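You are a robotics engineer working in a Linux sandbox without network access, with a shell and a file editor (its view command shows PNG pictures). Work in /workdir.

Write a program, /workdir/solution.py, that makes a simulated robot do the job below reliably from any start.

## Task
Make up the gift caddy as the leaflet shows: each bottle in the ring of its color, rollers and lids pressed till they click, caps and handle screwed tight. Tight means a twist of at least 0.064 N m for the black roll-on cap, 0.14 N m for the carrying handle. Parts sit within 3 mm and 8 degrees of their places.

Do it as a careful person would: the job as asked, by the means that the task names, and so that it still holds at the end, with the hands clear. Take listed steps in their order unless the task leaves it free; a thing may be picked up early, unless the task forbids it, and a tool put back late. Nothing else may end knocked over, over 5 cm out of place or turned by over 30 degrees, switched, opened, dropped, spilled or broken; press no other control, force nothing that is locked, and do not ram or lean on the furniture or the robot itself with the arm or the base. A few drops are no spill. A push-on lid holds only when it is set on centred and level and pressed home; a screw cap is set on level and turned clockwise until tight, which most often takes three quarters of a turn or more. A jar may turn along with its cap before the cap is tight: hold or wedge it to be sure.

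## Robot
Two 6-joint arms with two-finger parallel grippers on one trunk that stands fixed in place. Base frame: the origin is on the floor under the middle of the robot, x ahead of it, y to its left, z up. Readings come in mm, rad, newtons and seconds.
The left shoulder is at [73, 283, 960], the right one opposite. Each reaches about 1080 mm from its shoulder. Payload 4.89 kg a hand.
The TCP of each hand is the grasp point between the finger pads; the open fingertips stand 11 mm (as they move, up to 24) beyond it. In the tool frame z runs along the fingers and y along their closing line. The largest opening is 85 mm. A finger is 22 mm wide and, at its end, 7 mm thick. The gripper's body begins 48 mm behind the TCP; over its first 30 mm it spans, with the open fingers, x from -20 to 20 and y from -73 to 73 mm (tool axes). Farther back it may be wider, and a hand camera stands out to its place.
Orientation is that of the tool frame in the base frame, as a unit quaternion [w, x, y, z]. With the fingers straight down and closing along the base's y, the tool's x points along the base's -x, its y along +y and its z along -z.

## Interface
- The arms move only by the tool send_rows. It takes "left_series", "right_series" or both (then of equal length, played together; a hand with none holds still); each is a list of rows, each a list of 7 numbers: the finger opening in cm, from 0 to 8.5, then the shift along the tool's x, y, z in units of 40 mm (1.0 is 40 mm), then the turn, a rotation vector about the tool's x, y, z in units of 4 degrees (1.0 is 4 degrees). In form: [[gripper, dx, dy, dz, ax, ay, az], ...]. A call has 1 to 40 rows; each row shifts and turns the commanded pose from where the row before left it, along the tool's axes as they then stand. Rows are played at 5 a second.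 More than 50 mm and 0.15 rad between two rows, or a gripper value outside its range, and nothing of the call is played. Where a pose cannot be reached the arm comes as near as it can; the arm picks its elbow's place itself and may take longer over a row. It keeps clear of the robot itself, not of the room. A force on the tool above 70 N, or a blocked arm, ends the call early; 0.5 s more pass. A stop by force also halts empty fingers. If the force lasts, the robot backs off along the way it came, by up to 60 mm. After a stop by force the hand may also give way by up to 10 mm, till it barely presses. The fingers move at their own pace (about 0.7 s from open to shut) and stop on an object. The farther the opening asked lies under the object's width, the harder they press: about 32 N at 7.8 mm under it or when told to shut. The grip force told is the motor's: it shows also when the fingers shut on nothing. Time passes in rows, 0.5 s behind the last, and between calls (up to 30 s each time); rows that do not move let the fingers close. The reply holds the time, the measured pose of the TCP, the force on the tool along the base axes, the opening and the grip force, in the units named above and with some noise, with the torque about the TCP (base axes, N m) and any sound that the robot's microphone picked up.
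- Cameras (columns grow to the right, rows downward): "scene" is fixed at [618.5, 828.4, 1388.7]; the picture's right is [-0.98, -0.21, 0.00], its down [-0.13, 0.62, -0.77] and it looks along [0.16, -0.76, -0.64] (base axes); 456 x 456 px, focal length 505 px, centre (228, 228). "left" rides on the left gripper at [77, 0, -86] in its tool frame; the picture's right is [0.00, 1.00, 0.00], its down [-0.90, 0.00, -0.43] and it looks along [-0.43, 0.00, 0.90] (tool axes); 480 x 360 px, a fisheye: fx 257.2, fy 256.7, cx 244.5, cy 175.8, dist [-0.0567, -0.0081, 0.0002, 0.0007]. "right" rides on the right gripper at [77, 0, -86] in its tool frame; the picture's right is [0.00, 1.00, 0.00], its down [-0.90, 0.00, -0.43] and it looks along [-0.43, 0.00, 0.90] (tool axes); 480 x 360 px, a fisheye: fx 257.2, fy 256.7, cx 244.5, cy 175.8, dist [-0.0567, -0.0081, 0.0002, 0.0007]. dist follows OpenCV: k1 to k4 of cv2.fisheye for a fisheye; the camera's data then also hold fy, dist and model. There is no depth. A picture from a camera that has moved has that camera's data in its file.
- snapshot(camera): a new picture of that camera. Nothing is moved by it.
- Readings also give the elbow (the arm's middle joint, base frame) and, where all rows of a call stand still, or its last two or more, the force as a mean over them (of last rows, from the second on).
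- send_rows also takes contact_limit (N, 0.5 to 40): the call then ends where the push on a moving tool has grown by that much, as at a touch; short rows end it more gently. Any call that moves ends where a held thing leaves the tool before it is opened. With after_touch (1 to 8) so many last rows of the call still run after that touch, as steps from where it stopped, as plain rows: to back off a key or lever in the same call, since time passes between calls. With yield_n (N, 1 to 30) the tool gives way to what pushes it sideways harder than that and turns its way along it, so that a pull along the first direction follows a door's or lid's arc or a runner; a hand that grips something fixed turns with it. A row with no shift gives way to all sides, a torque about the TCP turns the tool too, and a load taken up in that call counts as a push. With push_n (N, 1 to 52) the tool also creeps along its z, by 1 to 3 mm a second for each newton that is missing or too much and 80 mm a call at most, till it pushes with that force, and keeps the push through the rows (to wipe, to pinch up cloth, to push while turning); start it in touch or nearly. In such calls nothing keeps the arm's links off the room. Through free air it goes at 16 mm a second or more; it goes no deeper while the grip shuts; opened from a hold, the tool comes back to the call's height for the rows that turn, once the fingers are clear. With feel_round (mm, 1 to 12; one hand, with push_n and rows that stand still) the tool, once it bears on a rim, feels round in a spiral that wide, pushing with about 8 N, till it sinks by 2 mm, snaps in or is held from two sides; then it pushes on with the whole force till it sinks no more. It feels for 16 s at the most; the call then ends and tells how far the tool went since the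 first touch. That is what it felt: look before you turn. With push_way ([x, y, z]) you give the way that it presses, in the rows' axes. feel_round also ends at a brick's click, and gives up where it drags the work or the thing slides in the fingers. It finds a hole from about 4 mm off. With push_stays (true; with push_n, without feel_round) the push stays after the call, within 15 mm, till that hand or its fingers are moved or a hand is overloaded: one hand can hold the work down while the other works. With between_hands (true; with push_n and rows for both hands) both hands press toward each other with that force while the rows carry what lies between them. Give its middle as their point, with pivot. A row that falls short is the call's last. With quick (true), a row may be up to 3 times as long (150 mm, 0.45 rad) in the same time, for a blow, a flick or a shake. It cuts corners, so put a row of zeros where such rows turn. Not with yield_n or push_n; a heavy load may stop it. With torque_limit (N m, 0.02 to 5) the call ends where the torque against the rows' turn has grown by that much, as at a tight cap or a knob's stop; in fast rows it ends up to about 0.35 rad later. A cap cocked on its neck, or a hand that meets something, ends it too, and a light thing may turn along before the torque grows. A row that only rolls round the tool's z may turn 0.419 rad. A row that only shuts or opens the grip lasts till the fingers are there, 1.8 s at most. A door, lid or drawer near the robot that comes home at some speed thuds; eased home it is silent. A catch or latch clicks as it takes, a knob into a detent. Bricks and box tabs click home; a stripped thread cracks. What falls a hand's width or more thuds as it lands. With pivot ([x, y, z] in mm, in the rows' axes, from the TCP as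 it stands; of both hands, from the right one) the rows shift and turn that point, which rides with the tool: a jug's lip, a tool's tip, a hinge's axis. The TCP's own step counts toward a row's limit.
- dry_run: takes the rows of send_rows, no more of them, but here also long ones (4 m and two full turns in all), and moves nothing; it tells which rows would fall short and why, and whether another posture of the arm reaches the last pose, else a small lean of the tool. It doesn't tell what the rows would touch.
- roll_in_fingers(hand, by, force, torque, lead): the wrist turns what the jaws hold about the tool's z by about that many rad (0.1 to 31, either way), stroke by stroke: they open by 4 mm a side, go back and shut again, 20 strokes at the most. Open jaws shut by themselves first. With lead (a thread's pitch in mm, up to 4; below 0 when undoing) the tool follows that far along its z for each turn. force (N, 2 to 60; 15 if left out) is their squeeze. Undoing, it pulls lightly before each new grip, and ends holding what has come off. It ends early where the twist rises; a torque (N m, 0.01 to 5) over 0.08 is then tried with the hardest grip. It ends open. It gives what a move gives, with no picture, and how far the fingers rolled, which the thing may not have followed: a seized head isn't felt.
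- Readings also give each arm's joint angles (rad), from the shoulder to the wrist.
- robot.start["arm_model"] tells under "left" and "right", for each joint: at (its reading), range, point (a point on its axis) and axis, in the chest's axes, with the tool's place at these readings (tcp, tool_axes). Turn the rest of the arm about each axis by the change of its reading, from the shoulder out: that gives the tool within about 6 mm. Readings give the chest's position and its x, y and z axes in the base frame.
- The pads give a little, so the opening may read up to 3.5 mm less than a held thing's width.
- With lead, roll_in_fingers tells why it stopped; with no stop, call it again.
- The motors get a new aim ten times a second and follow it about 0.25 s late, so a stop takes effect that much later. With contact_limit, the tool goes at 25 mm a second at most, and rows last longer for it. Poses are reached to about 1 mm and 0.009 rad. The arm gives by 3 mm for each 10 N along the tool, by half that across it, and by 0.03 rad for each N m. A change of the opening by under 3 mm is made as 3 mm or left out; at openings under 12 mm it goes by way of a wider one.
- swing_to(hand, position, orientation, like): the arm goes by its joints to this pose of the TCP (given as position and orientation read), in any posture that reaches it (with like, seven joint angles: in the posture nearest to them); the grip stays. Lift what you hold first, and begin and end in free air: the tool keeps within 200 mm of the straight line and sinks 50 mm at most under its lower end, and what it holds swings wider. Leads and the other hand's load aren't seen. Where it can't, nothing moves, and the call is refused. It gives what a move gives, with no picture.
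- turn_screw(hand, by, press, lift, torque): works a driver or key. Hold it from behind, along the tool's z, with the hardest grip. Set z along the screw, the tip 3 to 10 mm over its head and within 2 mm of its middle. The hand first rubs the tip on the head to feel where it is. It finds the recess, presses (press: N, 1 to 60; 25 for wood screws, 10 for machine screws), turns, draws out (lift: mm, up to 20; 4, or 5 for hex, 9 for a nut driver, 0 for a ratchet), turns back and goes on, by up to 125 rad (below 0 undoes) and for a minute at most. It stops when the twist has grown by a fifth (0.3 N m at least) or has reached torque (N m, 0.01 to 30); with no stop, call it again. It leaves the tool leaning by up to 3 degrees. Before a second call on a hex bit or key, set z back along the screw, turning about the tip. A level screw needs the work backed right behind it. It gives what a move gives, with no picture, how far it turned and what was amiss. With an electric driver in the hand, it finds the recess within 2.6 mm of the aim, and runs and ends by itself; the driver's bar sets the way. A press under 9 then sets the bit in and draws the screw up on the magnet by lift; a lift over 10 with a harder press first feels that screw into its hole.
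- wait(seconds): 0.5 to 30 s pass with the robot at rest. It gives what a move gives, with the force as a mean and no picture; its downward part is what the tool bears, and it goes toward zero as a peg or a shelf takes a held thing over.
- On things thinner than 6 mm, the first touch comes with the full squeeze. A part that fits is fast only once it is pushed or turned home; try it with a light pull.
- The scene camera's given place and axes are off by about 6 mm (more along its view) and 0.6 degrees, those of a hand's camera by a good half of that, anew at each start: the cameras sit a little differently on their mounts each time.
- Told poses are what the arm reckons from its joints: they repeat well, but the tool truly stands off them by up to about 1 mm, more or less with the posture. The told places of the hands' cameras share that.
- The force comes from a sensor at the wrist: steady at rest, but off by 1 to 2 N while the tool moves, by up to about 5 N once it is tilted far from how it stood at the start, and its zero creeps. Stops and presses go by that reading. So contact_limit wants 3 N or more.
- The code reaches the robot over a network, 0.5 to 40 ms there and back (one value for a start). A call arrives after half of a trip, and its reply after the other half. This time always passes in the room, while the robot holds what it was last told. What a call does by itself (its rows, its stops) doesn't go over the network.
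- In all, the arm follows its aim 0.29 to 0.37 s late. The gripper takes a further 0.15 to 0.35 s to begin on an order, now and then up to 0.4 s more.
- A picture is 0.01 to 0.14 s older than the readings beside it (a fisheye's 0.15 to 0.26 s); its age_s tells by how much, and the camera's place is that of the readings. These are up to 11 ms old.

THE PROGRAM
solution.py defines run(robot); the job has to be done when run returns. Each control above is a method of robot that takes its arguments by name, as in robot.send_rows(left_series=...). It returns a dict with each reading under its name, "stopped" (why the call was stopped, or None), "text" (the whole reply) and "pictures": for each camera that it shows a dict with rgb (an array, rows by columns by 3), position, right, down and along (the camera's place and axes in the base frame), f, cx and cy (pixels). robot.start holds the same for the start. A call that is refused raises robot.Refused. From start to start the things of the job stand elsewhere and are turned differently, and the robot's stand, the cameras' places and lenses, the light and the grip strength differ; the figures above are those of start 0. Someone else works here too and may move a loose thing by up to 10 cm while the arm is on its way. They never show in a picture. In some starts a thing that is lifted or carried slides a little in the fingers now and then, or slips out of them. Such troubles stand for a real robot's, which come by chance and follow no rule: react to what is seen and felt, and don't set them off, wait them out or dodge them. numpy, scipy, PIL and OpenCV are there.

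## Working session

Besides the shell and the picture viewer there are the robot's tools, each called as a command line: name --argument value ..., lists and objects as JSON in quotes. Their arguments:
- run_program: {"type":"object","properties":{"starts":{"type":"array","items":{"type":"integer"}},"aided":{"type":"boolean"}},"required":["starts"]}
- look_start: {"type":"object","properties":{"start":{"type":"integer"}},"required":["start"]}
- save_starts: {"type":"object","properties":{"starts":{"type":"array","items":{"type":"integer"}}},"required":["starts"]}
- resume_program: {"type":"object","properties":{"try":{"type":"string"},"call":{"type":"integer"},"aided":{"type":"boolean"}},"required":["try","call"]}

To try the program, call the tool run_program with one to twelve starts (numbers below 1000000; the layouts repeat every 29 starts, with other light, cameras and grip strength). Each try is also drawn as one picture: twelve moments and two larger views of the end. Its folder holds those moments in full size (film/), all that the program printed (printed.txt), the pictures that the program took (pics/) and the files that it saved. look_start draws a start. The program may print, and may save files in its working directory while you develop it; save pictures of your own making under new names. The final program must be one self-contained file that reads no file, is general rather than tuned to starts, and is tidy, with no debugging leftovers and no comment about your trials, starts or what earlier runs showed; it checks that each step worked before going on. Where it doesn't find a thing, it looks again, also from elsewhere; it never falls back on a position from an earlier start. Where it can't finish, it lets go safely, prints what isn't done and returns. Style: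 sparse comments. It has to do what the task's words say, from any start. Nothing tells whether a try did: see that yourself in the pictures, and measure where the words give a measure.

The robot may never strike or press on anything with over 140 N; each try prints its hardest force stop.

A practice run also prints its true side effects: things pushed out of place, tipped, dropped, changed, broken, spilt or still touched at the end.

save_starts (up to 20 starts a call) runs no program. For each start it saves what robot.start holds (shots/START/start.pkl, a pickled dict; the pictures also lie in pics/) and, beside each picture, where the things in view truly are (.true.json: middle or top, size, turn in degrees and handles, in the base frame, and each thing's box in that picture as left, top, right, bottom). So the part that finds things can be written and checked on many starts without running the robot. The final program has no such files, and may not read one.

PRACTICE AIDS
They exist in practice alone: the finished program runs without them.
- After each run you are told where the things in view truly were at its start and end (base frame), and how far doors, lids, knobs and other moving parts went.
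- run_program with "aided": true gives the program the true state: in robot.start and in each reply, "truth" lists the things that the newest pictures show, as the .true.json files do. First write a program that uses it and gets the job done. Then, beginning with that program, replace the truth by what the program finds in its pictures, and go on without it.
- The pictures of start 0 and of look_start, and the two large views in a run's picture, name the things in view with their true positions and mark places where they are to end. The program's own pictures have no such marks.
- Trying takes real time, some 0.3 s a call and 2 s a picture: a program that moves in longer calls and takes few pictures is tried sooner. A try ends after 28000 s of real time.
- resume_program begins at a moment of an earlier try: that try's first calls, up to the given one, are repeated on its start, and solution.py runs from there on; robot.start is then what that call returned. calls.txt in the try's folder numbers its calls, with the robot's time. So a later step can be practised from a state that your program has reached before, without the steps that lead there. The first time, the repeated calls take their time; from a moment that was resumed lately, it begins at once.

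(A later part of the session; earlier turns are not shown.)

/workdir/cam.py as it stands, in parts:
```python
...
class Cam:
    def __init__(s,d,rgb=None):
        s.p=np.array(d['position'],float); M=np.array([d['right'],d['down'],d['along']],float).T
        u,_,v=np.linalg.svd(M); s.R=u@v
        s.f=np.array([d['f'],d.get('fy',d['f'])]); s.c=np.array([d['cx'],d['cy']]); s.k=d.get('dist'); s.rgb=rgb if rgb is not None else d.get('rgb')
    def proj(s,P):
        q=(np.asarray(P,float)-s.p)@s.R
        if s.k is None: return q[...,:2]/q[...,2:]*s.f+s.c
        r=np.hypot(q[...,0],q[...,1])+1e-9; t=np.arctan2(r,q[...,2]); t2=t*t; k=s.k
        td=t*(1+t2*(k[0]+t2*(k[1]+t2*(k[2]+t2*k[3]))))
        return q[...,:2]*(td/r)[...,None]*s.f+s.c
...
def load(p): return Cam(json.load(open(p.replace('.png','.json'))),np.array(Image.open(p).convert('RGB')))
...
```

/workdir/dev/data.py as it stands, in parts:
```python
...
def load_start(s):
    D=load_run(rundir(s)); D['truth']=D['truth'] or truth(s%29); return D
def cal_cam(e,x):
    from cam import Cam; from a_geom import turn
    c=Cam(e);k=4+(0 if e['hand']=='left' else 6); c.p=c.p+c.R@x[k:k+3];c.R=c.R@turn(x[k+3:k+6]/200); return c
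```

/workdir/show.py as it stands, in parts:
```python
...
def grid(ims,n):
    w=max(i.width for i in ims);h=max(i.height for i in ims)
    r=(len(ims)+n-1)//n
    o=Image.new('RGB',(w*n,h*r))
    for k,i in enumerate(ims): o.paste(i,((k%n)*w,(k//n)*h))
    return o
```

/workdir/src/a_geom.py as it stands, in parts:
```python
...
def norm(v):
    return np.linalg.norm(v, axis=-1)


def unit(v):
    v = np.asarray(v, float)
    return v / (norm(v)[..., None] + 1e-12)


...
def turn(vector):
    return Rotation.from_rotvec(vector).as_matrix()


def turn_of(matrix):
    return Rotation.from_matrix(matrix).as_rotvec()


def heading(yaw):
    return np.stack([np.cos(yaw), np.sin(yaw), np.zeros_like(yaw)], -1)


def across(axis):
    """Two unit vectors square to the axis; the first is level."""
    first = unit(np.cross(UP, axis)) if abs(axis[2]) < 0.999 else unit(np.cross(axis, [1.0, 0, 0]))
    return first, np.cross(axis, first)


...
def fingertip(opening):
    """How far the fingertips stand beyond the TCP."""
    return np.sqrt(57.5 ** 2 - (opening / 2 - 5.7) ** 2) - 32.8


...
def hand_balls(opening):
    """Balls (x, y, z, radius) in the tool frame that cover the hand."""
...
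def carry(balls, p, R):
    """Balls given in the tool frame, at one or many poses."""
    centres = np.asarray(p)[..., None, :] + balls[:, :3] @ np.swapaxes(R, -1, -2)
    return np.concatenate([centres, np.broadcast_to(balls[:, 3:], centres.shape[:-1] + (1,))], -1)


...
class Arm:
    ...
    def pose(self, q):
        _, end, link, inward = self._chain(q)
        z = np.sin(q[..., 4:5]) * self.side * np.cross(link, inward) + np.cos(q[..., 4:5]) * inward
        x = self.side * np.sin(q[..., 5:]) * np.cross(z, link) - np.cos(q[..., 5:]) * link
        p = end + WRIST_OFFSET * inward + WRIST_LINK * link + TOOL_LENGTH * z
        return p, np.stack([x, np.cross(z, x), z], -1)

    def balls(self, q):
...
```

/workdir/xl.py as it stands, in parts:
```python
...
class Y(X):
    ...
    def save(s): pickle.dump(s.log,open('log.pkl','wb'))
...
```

```bash
cd /workdir && cat > src/b_things.py <<'E'
# ---------------------------------------------------------------- the things

TABLE = 740.0
COLOURS = ("lavender", "green", "rose", "citrus")
PARTS = ("bottle", "roller", "cap", "pot", "lid", "dipper", "handle")
CHANNELS = PARTS + ("robot", "caddy", "stand", "board", "leaflet", "table", "face", "hollow") + COLOURS

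# The convex sections of each part, as (height, radius) pairs.
PROFILES = {
    "bottle": [[(0, 13), (57, 13), (62, 8)], [(62, 8), (74, 8)]],
    "roller": [[(0, 5.8), (8, 5.8)], [(8, 8), (17.5, 8), (21, 3.6), (22, 1.5)]],
    "cap": [[(0, 12.8), (31, 12.8)]],
    "pot": [[(0, 22), (35, 22)]],
    "lid": [[(0, 24), (12, 24)]],
    "dipper": [[(0, 4.6), (61, 4.6)], [(61, 8), (66, 11), (84, 11), (89, 8)]],
    "handle": [[(0, 3.7), (10, 3.7)], [(10, 8.5), (15, 8.5)], [(15, 6), (112, 6)],
               [(110, 8), (116, 15), (132, 15), (138, 9)]],
}
LENGTH = {kind: sections[-1][-1][0] for kind, sections in PROFILES.items()}
RADIUS = {kind: max(r for section in sections for _, r in section) for kind, sections in PROFILES.items()}

CADDY_SIZE, BOARD_SIZE = (115, 78, 24.8), (118, 114, 10)
RINGS = [(x, 46) for x in (-84, -28, 28, 84)]
WELLS = [(x, -46) for x in (-72, 0, 72)]
DIPPER_HOLE, INSERT = (92, -3), (0, 0)
HOLES = [(at, 13.55) for at in RINGS] + [(at, 22.5) for at in WELLS] + [(DIPPER_HOLE, 5), (INSERT, 4)]
# The stands on the two boards: place, radius and height.
STANDS = {
    "bottle board": [((x, y), r, h) for x, r, h in ((-75, 11, 12), (78, 17.5, 6)) for y in (-84, -28, 28, 84)],
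    "pot board": [((85, 50), 12.5, 28), ((85, -50), 13, 20)],
}
LEAFLET = [(0, 0), (141, 266), (190, 0)]
LEAFLET_HALF_WIDTH = 210

# What the net marks in one channel: a union of convex pieces. A flat one shows from the side it faces.
Patch = namedtuple("Patch", "channel pieces facing inner")


def patch(channel, pieces, facing=0):
    pieces = [np.array(piece, float) for piece in pieces]
    mixes = [np.random.default_rng(0).dirichlet(np.full(len(piece), 2.0 / len(piece)), 12) for piece in pieces]
    return Patch(channel, pieces, facing, np.vstack([mix @ piece for mix, piece in zip(mixes, pieces)]))


def lathe(section, at=(0, 0)):
    spokes = heading(np.arange(24) * np.pi / 12) * 1.005
    return np.vstack([spokes * radius + [*at, height] for height, radius in section])


def block(x, y, *heights):
    return list(itertools.product((-x, x), (-y, y), heights))


def disc(channel, height, radius, facing=1):
    return patch(channel, [lathe([(height, radius)])], facing)


SHAPES = {kind: [patch(kind, map(lathe, sections))] for kind, sections in PROFILES.items()}
SHAPES["bottle"] += [patch("colour", [lathe([(22, 13), (55, 13)])]), disc("face", 74, 8)]
SHAPES["roller"] += [patch("face", [lathe([(18.5, 5), (21, 3.6), (22, 1.5)])], 1), disc("hollow", 0, 5.8, -1)]
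SHAPES["cap"] += [disc("face", 31, 12.8), disc("hollow", 0, 10, -1)]
SHAPES["pot"] += [disc("hollow", 35, 20)]
SHAPES["lid"] += [disc("face", 12, 24), disc("hollow", 0, 22, -1)]
SHAPES["caddy"] = [
    patch("caddy", [block(*CADDY_SIZE, 0)]), patch("face", [block(*CADDY_SIZE)], 1),
    patch("colour", [lathe([(CADDY_SIZE[2], 19.5)], at) for at in RINGS], 1),
    patch("hollow", [lathe([(CADDY_SIZE[2], radius)], at) for at, radius in HOLES], 1)]
SHAPES.update({name: [
    patch("board", [block(*BOARD_SIZE, 0)]),
    patch("stand", [lathe([(BOARD_SIZE[2], r), (BOARD_SIZE[2] + h, r)], at) for at, r, h in stands])]
    for name, stands in STANDS.items()})
SHAPES["leaflet"] = [patch("leaflet", [[(x, y * LEAFLET_HALF_WIDTH, z) for x, z in LEAFLET for y in (-1, 1)]])]
SHAPES["pad"] = [patch("face", [block(PAD_HALF_WIDTH, PAD_LENGTH / 2, 0)], 1)]


def upright(axis):
    return np.column_stack([*across(axis), axis])


class Thing:
    def __init__(self, kind, p, R, colour=None, hidden_below=0.0):
        self.kind, self.p, self.R = kind, np.array(p, float), R
        self.colour, self.hidden_below = colour, hidden_below

    def moved(self, p, R):
        return Thing(self.kind, p, R, self.colour)

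    def at(self, local):
        return self.p + np.asarray(local, float) @ self.R.T

    def local(self, points):
        return (points - self.p) @ self.R

    @property
    def axis(self):
        return self.R[:, 2]

    @property
    def middle(self):
        return self.p + self.axis * LENGTH.get(self.kind, 0) / 2


def pads(p, R, opening):
    """The inner faces of the two finger pads."""
    return [Thing("pad", p + R @ [0, side * opening / 2, fingertip(opening) - PAD_LENGTH / 2],
                  R @ turn([side * np.pi / 2, 0, 0])) for side in (-1, 1)]
E
cat > src/c_vision.py <<'E'
# ---------------------------------------------------------------- seeing

PIXEL = 1 / 257


def convolve(x, weights, bias):
    if len(weights) == x.shape[2]:
        return x @ weights + bias
    rows, columns, _ = x.shape
    x = np.pad(x, ((1, 1), (1, 1), (0, 0)))
    x = np.concatenate([x[i:i + rows, j:j + columns] for i in range(3) for j in range(3)], 2)
    return (x.reshape(rows * columns, -1) @ weights + bias).reshape(rows, columns, -1)


def segment(rgb, net):
    """A small U-Net: for each channel, the share of each 2 x 2 pixels that shows it, from 0 to 255."""
    layers = iter(net)

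    def layer(x):
        return convolve(x, *next(layers))

    def refine(x):
        x = np.maximum(x, 0)
        return x + np.maximum(layer(x), 0)

    rows, columns, _ = rgb.shape
    x = np.pad(rgb.astype(np.float32) / 64 - 2, ((0, -rows % 32), (0, -columns % 32), (0, 0)), "edge")
    levels = []
    for _ in range(5):
        x = refine(layer(np.concatenate([x[i::2, j::2] for i in (0, 1) for j in (0, 1)], 2)))
        levels.append(x)
    for skipped in levels[-2::-1]:
        x = refine(skipped + layer(x).repeat(2, 0).repeat(2, 1))
    shares = 255 / (1 + np.exp(-np.clip(layer(x)[:rows // 2, :columns // 2], -20, 20)))
    return {name: np.rint(shares[..., i]).astype(np.uint8) for i, name in enumerate(CHANNELS)}


class View:
    """A picture of a hand's camera. The mount is that camera's shift and turn from its told place."""

    def __init__(self, picture, mount, maps):
        self.mount, self.maps = mount, maps
        axes = np.column_stack([picture[name] for name in ("right", "down", "along")])
        self.told = np.array(picture["position"], float), Rotation.from_matrix(axes).as_matrix()
        self.focal, self.centre = np.array([picture["f"], picture["fy"]]), np.array([picture["cx"], picture["cy"]])
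        self.bend = np.r_[picture["dist"][::-1], 1]
        self.remount()
        if maps:
            maps["colour"] = self.either(COLOURS)
            maps["cover"] = self.either(PARTS + ("robot",))

    def either(self, channels):
        return np.minimum(sum(self.maps[name].astype(int) for name in channels), 255).astype(np.uint8)

    def remount(self):
        p, R = self.told
        self.eye, self.axes = p + R @ self.mount[:3], R @ turn(self.mount[3:])

    def pixels(self, points):
        seen = (points - self.eye) @ self.axes
        off = np.hypot(seen[..., 0], seen[..., 1]) + 1e-9
        angle = np.minimum(np.arctan2(off, seen[..., 2]), 1.6)
        return seen[..., :2] * (angle * np.polyval(self.bend, angle ** 2) / off)[..., None] * self.focal + self.centre

    def rays(self, pixels):
        flat = (np.asarray(pixels, float) - self.centre) / self.focal
        angle = off = norm(flat)[..., None] + 1e-9
        for _ in range(8):
            angle = off / np.polyval(self.bend, np.minimum(angle, 1.5) ** 2)
        return np.concatenate([flat * np.sin(angle) / off, np.cos(angle)], -1) @ self.axes.T

    def read(self, points, *channels):
        """The channels' shares at these points. What lies off the picture counts as covered."""
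        at = (self.pixels(points) / 2 - 0.25).astype(np.float32).reshape(-1, points.shape[-2], 2)
        return [cv2.remap(self.maps[name], at, None, cv2.INTER_LINEAR, borderValue=255 * (name == "cover"))
                .reshape(points.shape[:-1]) / 255 for name in channels]


def shows(patch, p, R, eye):
    """Whether the patch, at one or many poses, faces the eye well enough."""
    sight = unit(eye - p - R @ patch.inner.mean(0))
    return patch.facing * dot(sight, R[..., 2]) > 0.25 * abs(patch.facing) - 1e-9


def outline(thing, patch, eye):
    """Points on the patch's outline as the eye sees it, with the outward normals there."""
    hulls = []
    for piece in patch.pieces:
        corners = thing.at(piece) - eye
        seen = corners @ upright(unit(corners.mean(0)))
        if seen[:, 2].min() > 5:
            order = cv2.convexHull((seen[:, :2] / seen[:, 2:]).astype(np.float32), returnPoints=False)[:, 0]
            corners = corners[np.r_[order, order[0]]]
            hulls.append((corners, unit(np.cross(corners[1:], corners[:-1]))))
    points, normals = [np.zeros((0, 3))], [np.zeros((0, 3))]
    for corners, sides in hulls:
        run = np.r_[0, np.cumsum(norm(np.diff(unit(corners), axis=0)))]
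        count = int(np.clip(run[-1] / PIXEL / 3, 10, 80))
        at = np.interp((np.arange(count) + 0.5) / count * run[-1], run, np.arange(len(run)))
        side = at.astype(int)
        spots = corners[side] + (at - side)[:, None] * (corners[side + 1] - corners[side])
        free = spots[:, 2] + eye[2] > thing.hidden_below
        for _, others in hulls:
            if others is not sides:
                free &= ((spots + 0.5 * sides[side]) @ others.T).max(1) > 0
        points.append(spots[free] + eye)
        normals.append(sides[side][free])
    return np.vstack(points), np.vstack(normals)


Edges = namedtuple("Edges", "points normals miss pixel found hidden")


def edges(thing, view, reach):
    """For each outline point, how many pixels farther out the picture's edge lies."""
    steps, rows = np.arange(-reach - 2, reach + 3), []
    for part in SHAPES[thing.kind]:
        points, normals = outline(thing, part, view.eye) if shows(part, thing.p, thing.R, view.eye) else ((), ())
        if not len(points):
            continue
        pixel = norm(points - view.eye) * PIXEL
        lines = points[:, None] + (normals * pixel[:, None])[:, None] * steps[:, None]
        share, cover, own = view.read(lines, part.channel, "cover", SHAPES[thing.kind][0].channel)
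        if thing.kind in PARTS:
            cover = cover - own
        elif thing.kind == "pad":
            cover = cover - view.read(lines, "robot")[0]
        falls = (share[:, 1:-2] >= 0.5) & (share[:, 2:-1] < 0.5)
        i, j = np.arange(len(points)), 1 + np.where(falls, abs(steps[1:-2] + 0.5), np.inf).argmin(1)
        found = falls.any(1)
        miss = steps[j] + (share[i, j] - 0.5) / np.maximum(share[i, j] - share[i, j + 1], 0.01)
        hidden = np.where(found, cover[i, j + 2], cover[:, reach + 2]) > 0.5
        rows.append((points, normals, np.where(found, miss, reach), pixel, found, hidden))
    return Edges(*map(np.concatenate, zip(*rows))) if rows else None


def slack(shift, tilt, spin=None):
    """How firmly a pose is known: its spread in mm and rad, as weights."""
    spread = np.r_[np.broadcast_to(shift, 3), tilt, tilt, tilt if spin is None else spin]
    return np.diag(spread ** -2.0)


LOOSE = slack(30, 1.0)
ON_TABLE = slack((50, 50, 0.7), 1e-4, 1.0)
FIXED = slack(1e-3, 1e-5)
MOUNT = slack((4, 4, 7), 0.008)


def adjust(priors, pairs, reaches, mounts=()):
    """Moves things, and the mounts given, till the outlines of the (thing, view) pairs lie on the edges.

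    The priors tell for each thing how firmly it is held to its present pose.
    """
    slot = {id(item): np.arange(6) + 6 * i for i, item in enumerate([*priors, *mounts])}
    first = {thing: (thing.middle, thing.R) for thing in priors}
    for reach in reaches:
        size = 6 * len(slot)
        normal, pull = np.zeros((size, size)), np.zeros(size)
        held = [(thing, weights, np.r_[first[thing][0] - thing.middle, turn_of(first[thing][1] @ thing.R.T)])
                for thing, weights in priors.items()] + [(mount, MOUNT, -mount) for mount in mounts]
        for item, weights, back in held:
            normal[np.ix_(slot[id(item)], slot[id(item)])] += weights
            pull[slot[id(item)]] += weights @ back
        for thing, view in pairs:
            seen = edges(thing, view, reach)
            if seen is None:
                continue
            weight = seen.found * np.where(seen.hidden, 0.15, 1) / (1 + (seen.miss / (0.4 * reach)) ** 2) ** 2
            index, slopes = slot[id(thing)], [seen.normals, np.cross(seen.points - thing.middle, seen.normals)]
            if id(view.mount) in slot:
                index = np.r_[index, slot[id(view.mount)]]
                slopes += [-seen.normals @ view.axes, np.cross(seen.normals, seen.points - view.eye) @ view.axes]
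            slopes = np.hstack(slopes) / seen.pixel[:, None]
            normal[np.ix_(index, index)] += slopes.T * weight @ slopes
            pull[index] += slopes.T * weight @ seen.miss
        step = np.linalg.solve(normal, pull)
        for thing in priors:
            change, middle = step[slot[id(thing)]], thing.middle
            thing.R = turn(change[3:]) @ thing.R
            thing.p = thing.p + middle + change[:3] - thing.middle
        for mount in mounts:
            mount += step[slot[id(mount)]]
        for _, view in pairs if mounts else ():
            view.remount()


def fit(thing, views, prior=LOOSE, reaches=(8, 6, 4, 3, 2, 2)):
    adjust({thing: prior}, [(thing, view) for view in views], reaches)
    return thing


def support(thing, view):
    """How many uncovered outline points lie on an edge, and how many there are."""
    seen = edges(thing, view, 3)
    if seen is None:
        return 0.0, 0.0
    good = seen.found / (1 + (seen.miss / 1.5) ** 4)
    return (good * ~seen.hidden).sum(), (~seen.hidden).sum()


def agreement(thing, views):
    good, count = np.sum([support(thing, view) for view in views], 0)
    return good / (count + 6)


def likeness(kind, p, R, views):
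    """A quick score of many poses, by what shows at points inside the thing."""
    total = np.zeros(len(p))
    for part in SHAPES[kind]:
        points = p[:, None] + part.inner @ np.swapaxes(R, 1, 2)
        for view in views:
            share, cover, own = view.read(points, part.channel, "cover", SHAPES[kind][0].channel)
            cover = np.maximum(cover - own * (kind in PARTS), 0)
            total += (2 * share + np.minimum(cover, 1 - share) - 1).mean(1) * shows(part, p, R, view.eye) * (
                1 if part is SHAPES[kind][0] else 0.3)
    return total
E
cat > dev/lib.py <<'E'
import glob as _g
for _f in sorted(_g.glob('/workdir/src/[a-y]_*.py')): exec(compile(open(_f).read(),_f,'exec'),globals())
E
cat > dev/label.py <<'E'
from data import *
from lib import *
from scipy.spatial import ConvexHull
CH={n:i for i,n in enumerate(CHANNELS)}; NC=len(CHANNELS); IGN=1<<30
def bits(*n): return sum(1<<CH[k] for k in n)
_rays={}
def cam_rays(v):
    k=(tuple(v.focal),tuple(v.centre))
    if k not in _rays:
        uv=np.stack(np.meshgrid(np.arange(480),np.arange(360)),-1); _rays[k]=(v.rays(uv)@v.axes).astype(np.float32)
    return _rays[k]@v.axes.T.astype(np.float32)
_pl={}
def planes(P,cache=True):
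    k=P.tobytes()
    if k not in _pl or not cache:
        if np.ptp(P[:,2])<1e-6: P=np.vstack([P,P-[0,0,.01]])
        e=np.unique(np.round(ConvexHull(P).equations,6),axis=0).astype(np.float32)
        if not cache: return e
        _pl[k]=e
    return _pl[k]
class Canvas:
    def __init__(s,v): s.v=v; s.D=cam_rays(v); s.z=np.full((360,480),1e5,np.float32); s.c=np.zeros((360,480),np.int32)
    def cast(s,P,p,R,cache=True):
        W=P@R.T+p; v=s.v
        if np.ptp(W,axis=0).max()>60 and len(W)<40: W=(W[:,None,None]+(W[None,:,None]-W[:,None,None])*np.linspace(0,1,9)[:,None]).reshape(-1,3)
        if (unit(W-v.eye)@v.axes[:,2]).max()<.3 and norm(W-v.eye).min()>np.ptp(W,axis=0).max(): return None
        uv=v.pixels(W); lo=np.clip(np.floor(uv.min(0))-6,0,[480,360]).astype(int); hi=np.clip(np.ceil(uv.max(0))+7,0,[480,360]).astype(int)
        if (hi<=lo).any(): return None
        roi=np.s_[lo[1]:hi[1],lo[0]:hi[0]]; E=planes(P,cache); n=(E[:,:3]@R.T).astype(np.float32); d=(E[:,3]+n@(v.eye-p)).astype(np.float32)
        a=s.D[roi]@n.T; a[abs(a)<1e-9]=1e-9; t=-d/a
        t0=np.where(a<0,t,-1e9).max(-1); t1=np.where(a>0,t,1e9).min(-1)
        return roi,np.where((t0<=t1)&(t0>0),t0,np.inf)
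    def draw(s,P,p,R,code,bias=0,cache=True):
        r=s.cast(P,p,R,cache)
        if r is None: return
        roi,t=r; t=t-bias; m=t<s.z[roi]; s.z[roi][m]=t[m]; s.c[roi][m]=code
    def thing(s,t):
        S=SHAPES[t.kind]; base=bits(S[0].channel)
        for k,pt in enumerate(S):
            for i,P in enumerate(pt.pieces):
                ch=pt.channel
                if ch=='colour': ch=t.colour if t.kind=='bottle' else COLOURS[i]
                code=base|bits(ch)
                if t.kind=='caddy' and k>1: code|=bits('face')
                if t.kind=='caddy' and k==3 and i<4: code|=bits(COLOURS[i])
                if pt.facing and np.ptp(P[:,2])<1e-6 and pt.facing*dot(s.v.eye-t.at(P.mean(0)),t.axis)<=0: continue
                s.draw(P,t.p,t.R,code,.05*k)
def prism(circles,x):
    a=np.arange(10)*np.pi/5; return np.array([(sx*x,y+r*np.cos(b),z+r*np.sin(b)) for y,z,r in circles for b in (a if r else [0]) for sx in(-1,1)])
def gripper(w):
    h,t=w/2,fingertip(w); sw=0.58-np.arcsin((h-5.7)/57.5); kn=(30.6+32.5*np.cos(sw),-83.3+32.5*np.sin(sw))
    f=[prism([(h,t,0),(h+7.5,t,0),(h,t-37.5,0),(h+7.5,t-37.5,0)],11),prism([(h+9,t-7,3),(h+8,t-44,6.5),(h+16,t-28,5)],7),
       prism([(h+7.5,t-44.5,6),(h+25.5,t-51,6),(h+16,t-38,3)],7),prism([(h+25.5,t-51,6.5),(*kn,6.5)],13),prism([(h+7.5,t-44.5,6.5),(13.2,-77.3,6.5)],19),prism([(*kn,6),(30.6,-83.3,7)],8)]
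    return f+[P*[1,-1,1] for P in f]+[prism([(-20,-71,0),(20,-71,0),(-42,-90,0),(42,-90,0),(-38,-140,0),(38,-140,0)],19),prism([(-20,-80,0),(20,-80,0),(-30,-140,0),(30,-140,0)],30)]
def pose_of(st,h): return np.array(st[h+'_position']),Rotation.from_quat(st[h+'_orientation'],scalar_first=True).as_matrix()
ARMS={h:Arm(pickle.load(open('/workdir/shots/0/start.pkl','rb')),h) for h in HANDS}
def render(e,v,things,table,width=None):
    """Bit codes for each pixel; IGN marks unknown pixels."""
    C=Canvas(v); rgb=e['rgb']; h=e['hand']; st=e['state']
    D=C.D; t=(TABLE-v.eye[2])/np.minimum(D[...,2],-1e-6); X=v.eye+D*t[...,None].astype(np.float32)
    on=(X[...,0]>table[0])&(X[...,0]<table[0]+TSIZE[0])&(X[...,1]>table[1])&(X[...,1]<table[1]+TSIZE[1])
    f=cv2.blur(rgb,(3,3)).astype(np.float32)+4
    teal=(f[...,1]>1.17*f[...,0])&(X[...,0]>table[0]+230)&(X[...,1]<table[1]+260)
    teal=cv2.morphologyEx(teal.astype(np.uint8),cv2.MORPH_CLOSE,np.ones((7,7)))>0
    C.z[on]=t[on]; C.c[on&~teal]=bits('table')
    for th in things: C.thing(th)
    scene=C.c.copy(); p,R=pose_of(st,h); w=width or min(max(st[h+'_gripper_width'],0),85.3)
    G=Canvas.__new__(Canvas); G.v,G.D,G.z,G.c=v,D,np.full_like(C.z,1e5),np.zeros_like(C.c)
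    for P in gripper(w): G.draw(P,p,R,bits('robot'),cache=False)
    for pad in pads(p,R,w):
        if dot(v.eye-pad.p,pad.axis)>0: G.draw(SHAPES['pad'][0].pieces[0],pad.p,pad.R,bits('robot','face'),.1)
    g=(G.c>0); front=G.z<C.z; u=g.astype(np.uint8); K=lambda n:cv2.getStructuringElement(cv2.MORPH_ELLIPSE,(n,n))
    near=C.z<norm(p-v.eye)+25
    band=(cv2.dilate(u,K(21))>0)&~(cv2.erode(u,K(11))>0)&~near
    tipzone=norm(unit(D)-unit(p+R@[0,w/2+3,fingertip(w)-12]-v.eye))<.2; tipzone|=norm(unit(D)-unit(p+R@[0,-w/2-3,fingertip(w)-12]-v.eye))<.2
    lum=f.mean(2); darkness=np.median(lum[g]) if g.any() else 40
    bg=np.percentile(lum[(scene==bits('table'))&~g],50) if ((scene==bits('table'))&~g).sum()>500 else 150
    dark=lum<(darkness+bg)/2
    out=np.where(g&front,G.c,scene)
    clear=((scene&bits('table','board'))>0)|(scene==0)&on
    gd=cv2.dilate(u,K(21))>0
    padcore=(G.z<1e4)&tipzone
    out[band&clear&dark&~g]=bits('robot'); m=band&clear&~dark&g&~padcore; out[m]=scene[m]
    out[band&~clear&~(padcore|tipzone&~g)]|=IGN
    uv=np.stack(np.meshgrid(np.arange(480),np.arange(360)),-1); black=(norm(uv-v.centre)>235)&(cv2.blur(rgb,(3,3)).max(2)<22)|(norm(uv-v.centre)>262)
    out[black]=bits('robot'); out[(norm(uv-v.centre)>243)&~black]|=IGN
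    o=OTHER[h]; po,Ro=pose_of(st,o); wo=int(np.clip(st[o+'_gripper_width'],0,85)); A=ARMS[o]
    B=np.vstack([carry(hand_balls(wo),po,Ro),A.balls(np.delete(st[o+'_joint angles'],2)),ARMS[h].balls(np.delete(st[h+'_joint angles'],2))])
    Ds=D[::4,::4]; c=B[:,:3]-v.eye; al=Ds@c.T.astype(np.float32); hit=((dot(c,c)-al*al<(B[:,3]+9)**2)&(al>0)&(al<C.z[::4,::4,None]+B[:,3]+10)).any(-1)
    if hit.any():
        hit=(cv2.resize(cv2.dilate(hit.astype(np.uint8),K(3)),(480,360),interpolation=cv2.INTER_NEAREST)>0)&~(g&front)&~near
        G.z[:]=1e5; G.c[:]=0
        for P in gripper(wo): G.draw(P,po,Ro,bits('robot'),cache=False)
        sure=(cv2.erode((G.c>0).astype(np.uint8),K(5))>0)&(G.z<C.z)&hit|hit&dark&clear&(lum<darkness*1.4)&~black&(scene>0)
        out[hit]|=IGN; out[sure]=bits('robot')
    return out
TSIZE=(750,1280)
PAL=dict(bottle=(255,0,0),roller=(0,255,255),cap=(255,0,255),pot=(0,0,255),lid=(0,255,0),dipper=(255,255,0),handle=(255,128,0),robot=(0,160,0),caddy=(0,255,128),stand=(128,0,255),board=(0,128,255),leaflet=(255,0,128),table=(255,255,255),face=(0,0,0),hollow=(255,255,255))
def overlay(rgb,code,k=2,skip=()):
    im=cv2.resize(rgb,None,fx=k,fy=k,interpolation=cv2.INTER_CUBIC); c=cv2.resize(code,None,fx=k,fy=k,interpolation=cv2.INTER_NEAREST)
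    m=(c&IGN)>0; im[m]=im[m]*.7+np.array([0,0,70])
    for n in CHANNELS[::-1]:
        if n in skip: continue
        cs,_=cv2.findContours(((c>>CH[n])&1).astype(np.uint8),cv2.RETR_LIST,cv2.CHAIN_APPROX_NONE); cv2.drawContours(im,cs,-1,PAL.get(n,(90,90,255)),1)
    return im
E
cat > dev/boot.py <<'E'
from label import *
from cam import Cam,load
X0=pickle.load(open('/workdir/dev/cal0.pkl','rb'))
HAND={64:([(799,132),(863,187),(773,224)],(913,69),(861,133)),65:([(1046,201),(1215,192),(1085,254)],(1208,102),(1138,60)),66:([(1411,212),(1478,222),(1553,164)],(1542,117),(1574,54)),
68:([(380,485),(431,486),(485,470)],(542,386),(466,355)),70:([(1142,339),(1081,507),(1208,505)],(1189,383),(1246,336)),71:([(1433,488),(1483,488),(1452,541)],(1536,411),(1455,405)),
73:([(461,772),(552,772),(483,830)],(579,702),(555,626)),75:([(1133,780),(1194,799),(1075,817)],(1143,670),(1208,725)),77:([(105,929),(147,1023),(43,1078)],(112,975),(193,993)),
78:([(414,1089),(462,1105),(580,1051)],(512,901),(461,967)),81:([(1466,915),(1392,1083),(1537,1079)],(1451,949),(1538,958)),84:([(795,1291),(795,1342),(857,1337)],(883,1208),(827,1262)),
85:([(1080,1349),(1199,1358),(1093,1406)],None,None),67:([(81,492),(184,492),(138,546)],None,None)}
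KIND={'bottle':'bottle','roller':'roller','cap':'cap','pot':'pot','dipper':'dipper'}
def offset(T):
    d=[t for t in T if 'dipper' in t['name']][0]; return d,np.array([50.*(d['centre'][0]>925),np.round((d['centre'][1]+225)/50)*50])
def scene0(s,D,flip=1):
    x=X0[s]; T=D['truth']; d,off=offset(T); out=[Thing('caddy',[x[0],x[1],x[3]-24.8],turn(UP*x[2]/100))]
    Rb=turn(UP*rad(d['yaw']+90)); pb=np.r_[d['centre'][:2],740]-Rb@[85,50,0]; board=Thing('pot board',pb,Rb)
    out+=[board,Thing('bottle board',[808+off[0],275+off[1],740],np.eye(3))]
    if s==84: out.append(Thing('leaflet',[995,-59,740],np.eye(3)))
    for t in T[1:]:
        k=t['name'].split()[-1]; y=rad(t['yaw']); tl=rad(t['tilt']); a=np.array([np.sin(y),-np.cos(y),0])*np.sin(tl)*flip+UP*np.cos(tl)
        if k=='pot': a=UP if t['tilt']<5 else a
        c=np.array(t['centre'],float)+[0,0,.5*(k in('cap','pot','dipper') and t['tilt']==0)]
        out.append(Thing(k,c-a*LENGTH[k]/2,upright(a),{'lavender':'lavender','tea':'green','rose':'rose','citrus':'citrus'}.get(t['name'].split()[0])))
    if s in HAND:
        e=[e for e in D['log'] if e['hand']=='right'][4]; c0=Cam(e); c1=cal_cam(e,x); k=s-62; o=np.array([k%5*334,k//5*287])
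        def at(px,z): u=(np.array(px)-o)*1.5; return c1.hit(c0.proj([820+215-u[1],-330+250-u[0],752]),z)
        def outside(P): return (abs(board.local(P))[:2]-[118,114]).max()
        lids,kn,tp=HAND[s]
        for px in lids:
            g=outside(at(px,757)); z=762 if g<0 else 752 if g>23 else 758; out.append(Thing('lid',at(px,z)-UP*12,np.eye(3)))
        if kn:
            a=at(kn,765 if outside(at(kn,760))<5 else 755); b=at(tp,757 if outside(at(tp,755))<0 else 750); ax=unit(a-b); out.append(Thing('handle',a-ax*124,upright(ax)))
        else: out.append(Thing('handle',board.at([85,-50,20]),np.eye(3)))
    return out,(593+off[0],-643+off[1])
def views0(s,D):
    x=X0[s]; M={'left':np.r_[x[4:7],x[7:10]/200],'right':np.r_[x[10:13],x[13:16]/200]}
    return M,[View(e,M[e['hand']],None) for e in D['log']]
if __name__=='__main__':
    from show import grid
    import time
    s=int(sys.argv[1]); D=load_start(s); M,V=views0(s,D); th,tb=scene0(s,D); ims=[]
    for i in map(int,sys.argv[2:]):
        t=time.time(); ims.append(Image.fromarray(overlay(D['log'][i]['rgb'],render(D['log'][i],V[i],th,tb)))); print(time.time()-t)
    grid(ims,2).save('/workdir/v/a.png')
E
cd dev && python boot.py 84 4 22 25 14
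```

```text
0.19958901405334473
0.1358323097229004
0.1321859359741211
0.11862850189208984
```

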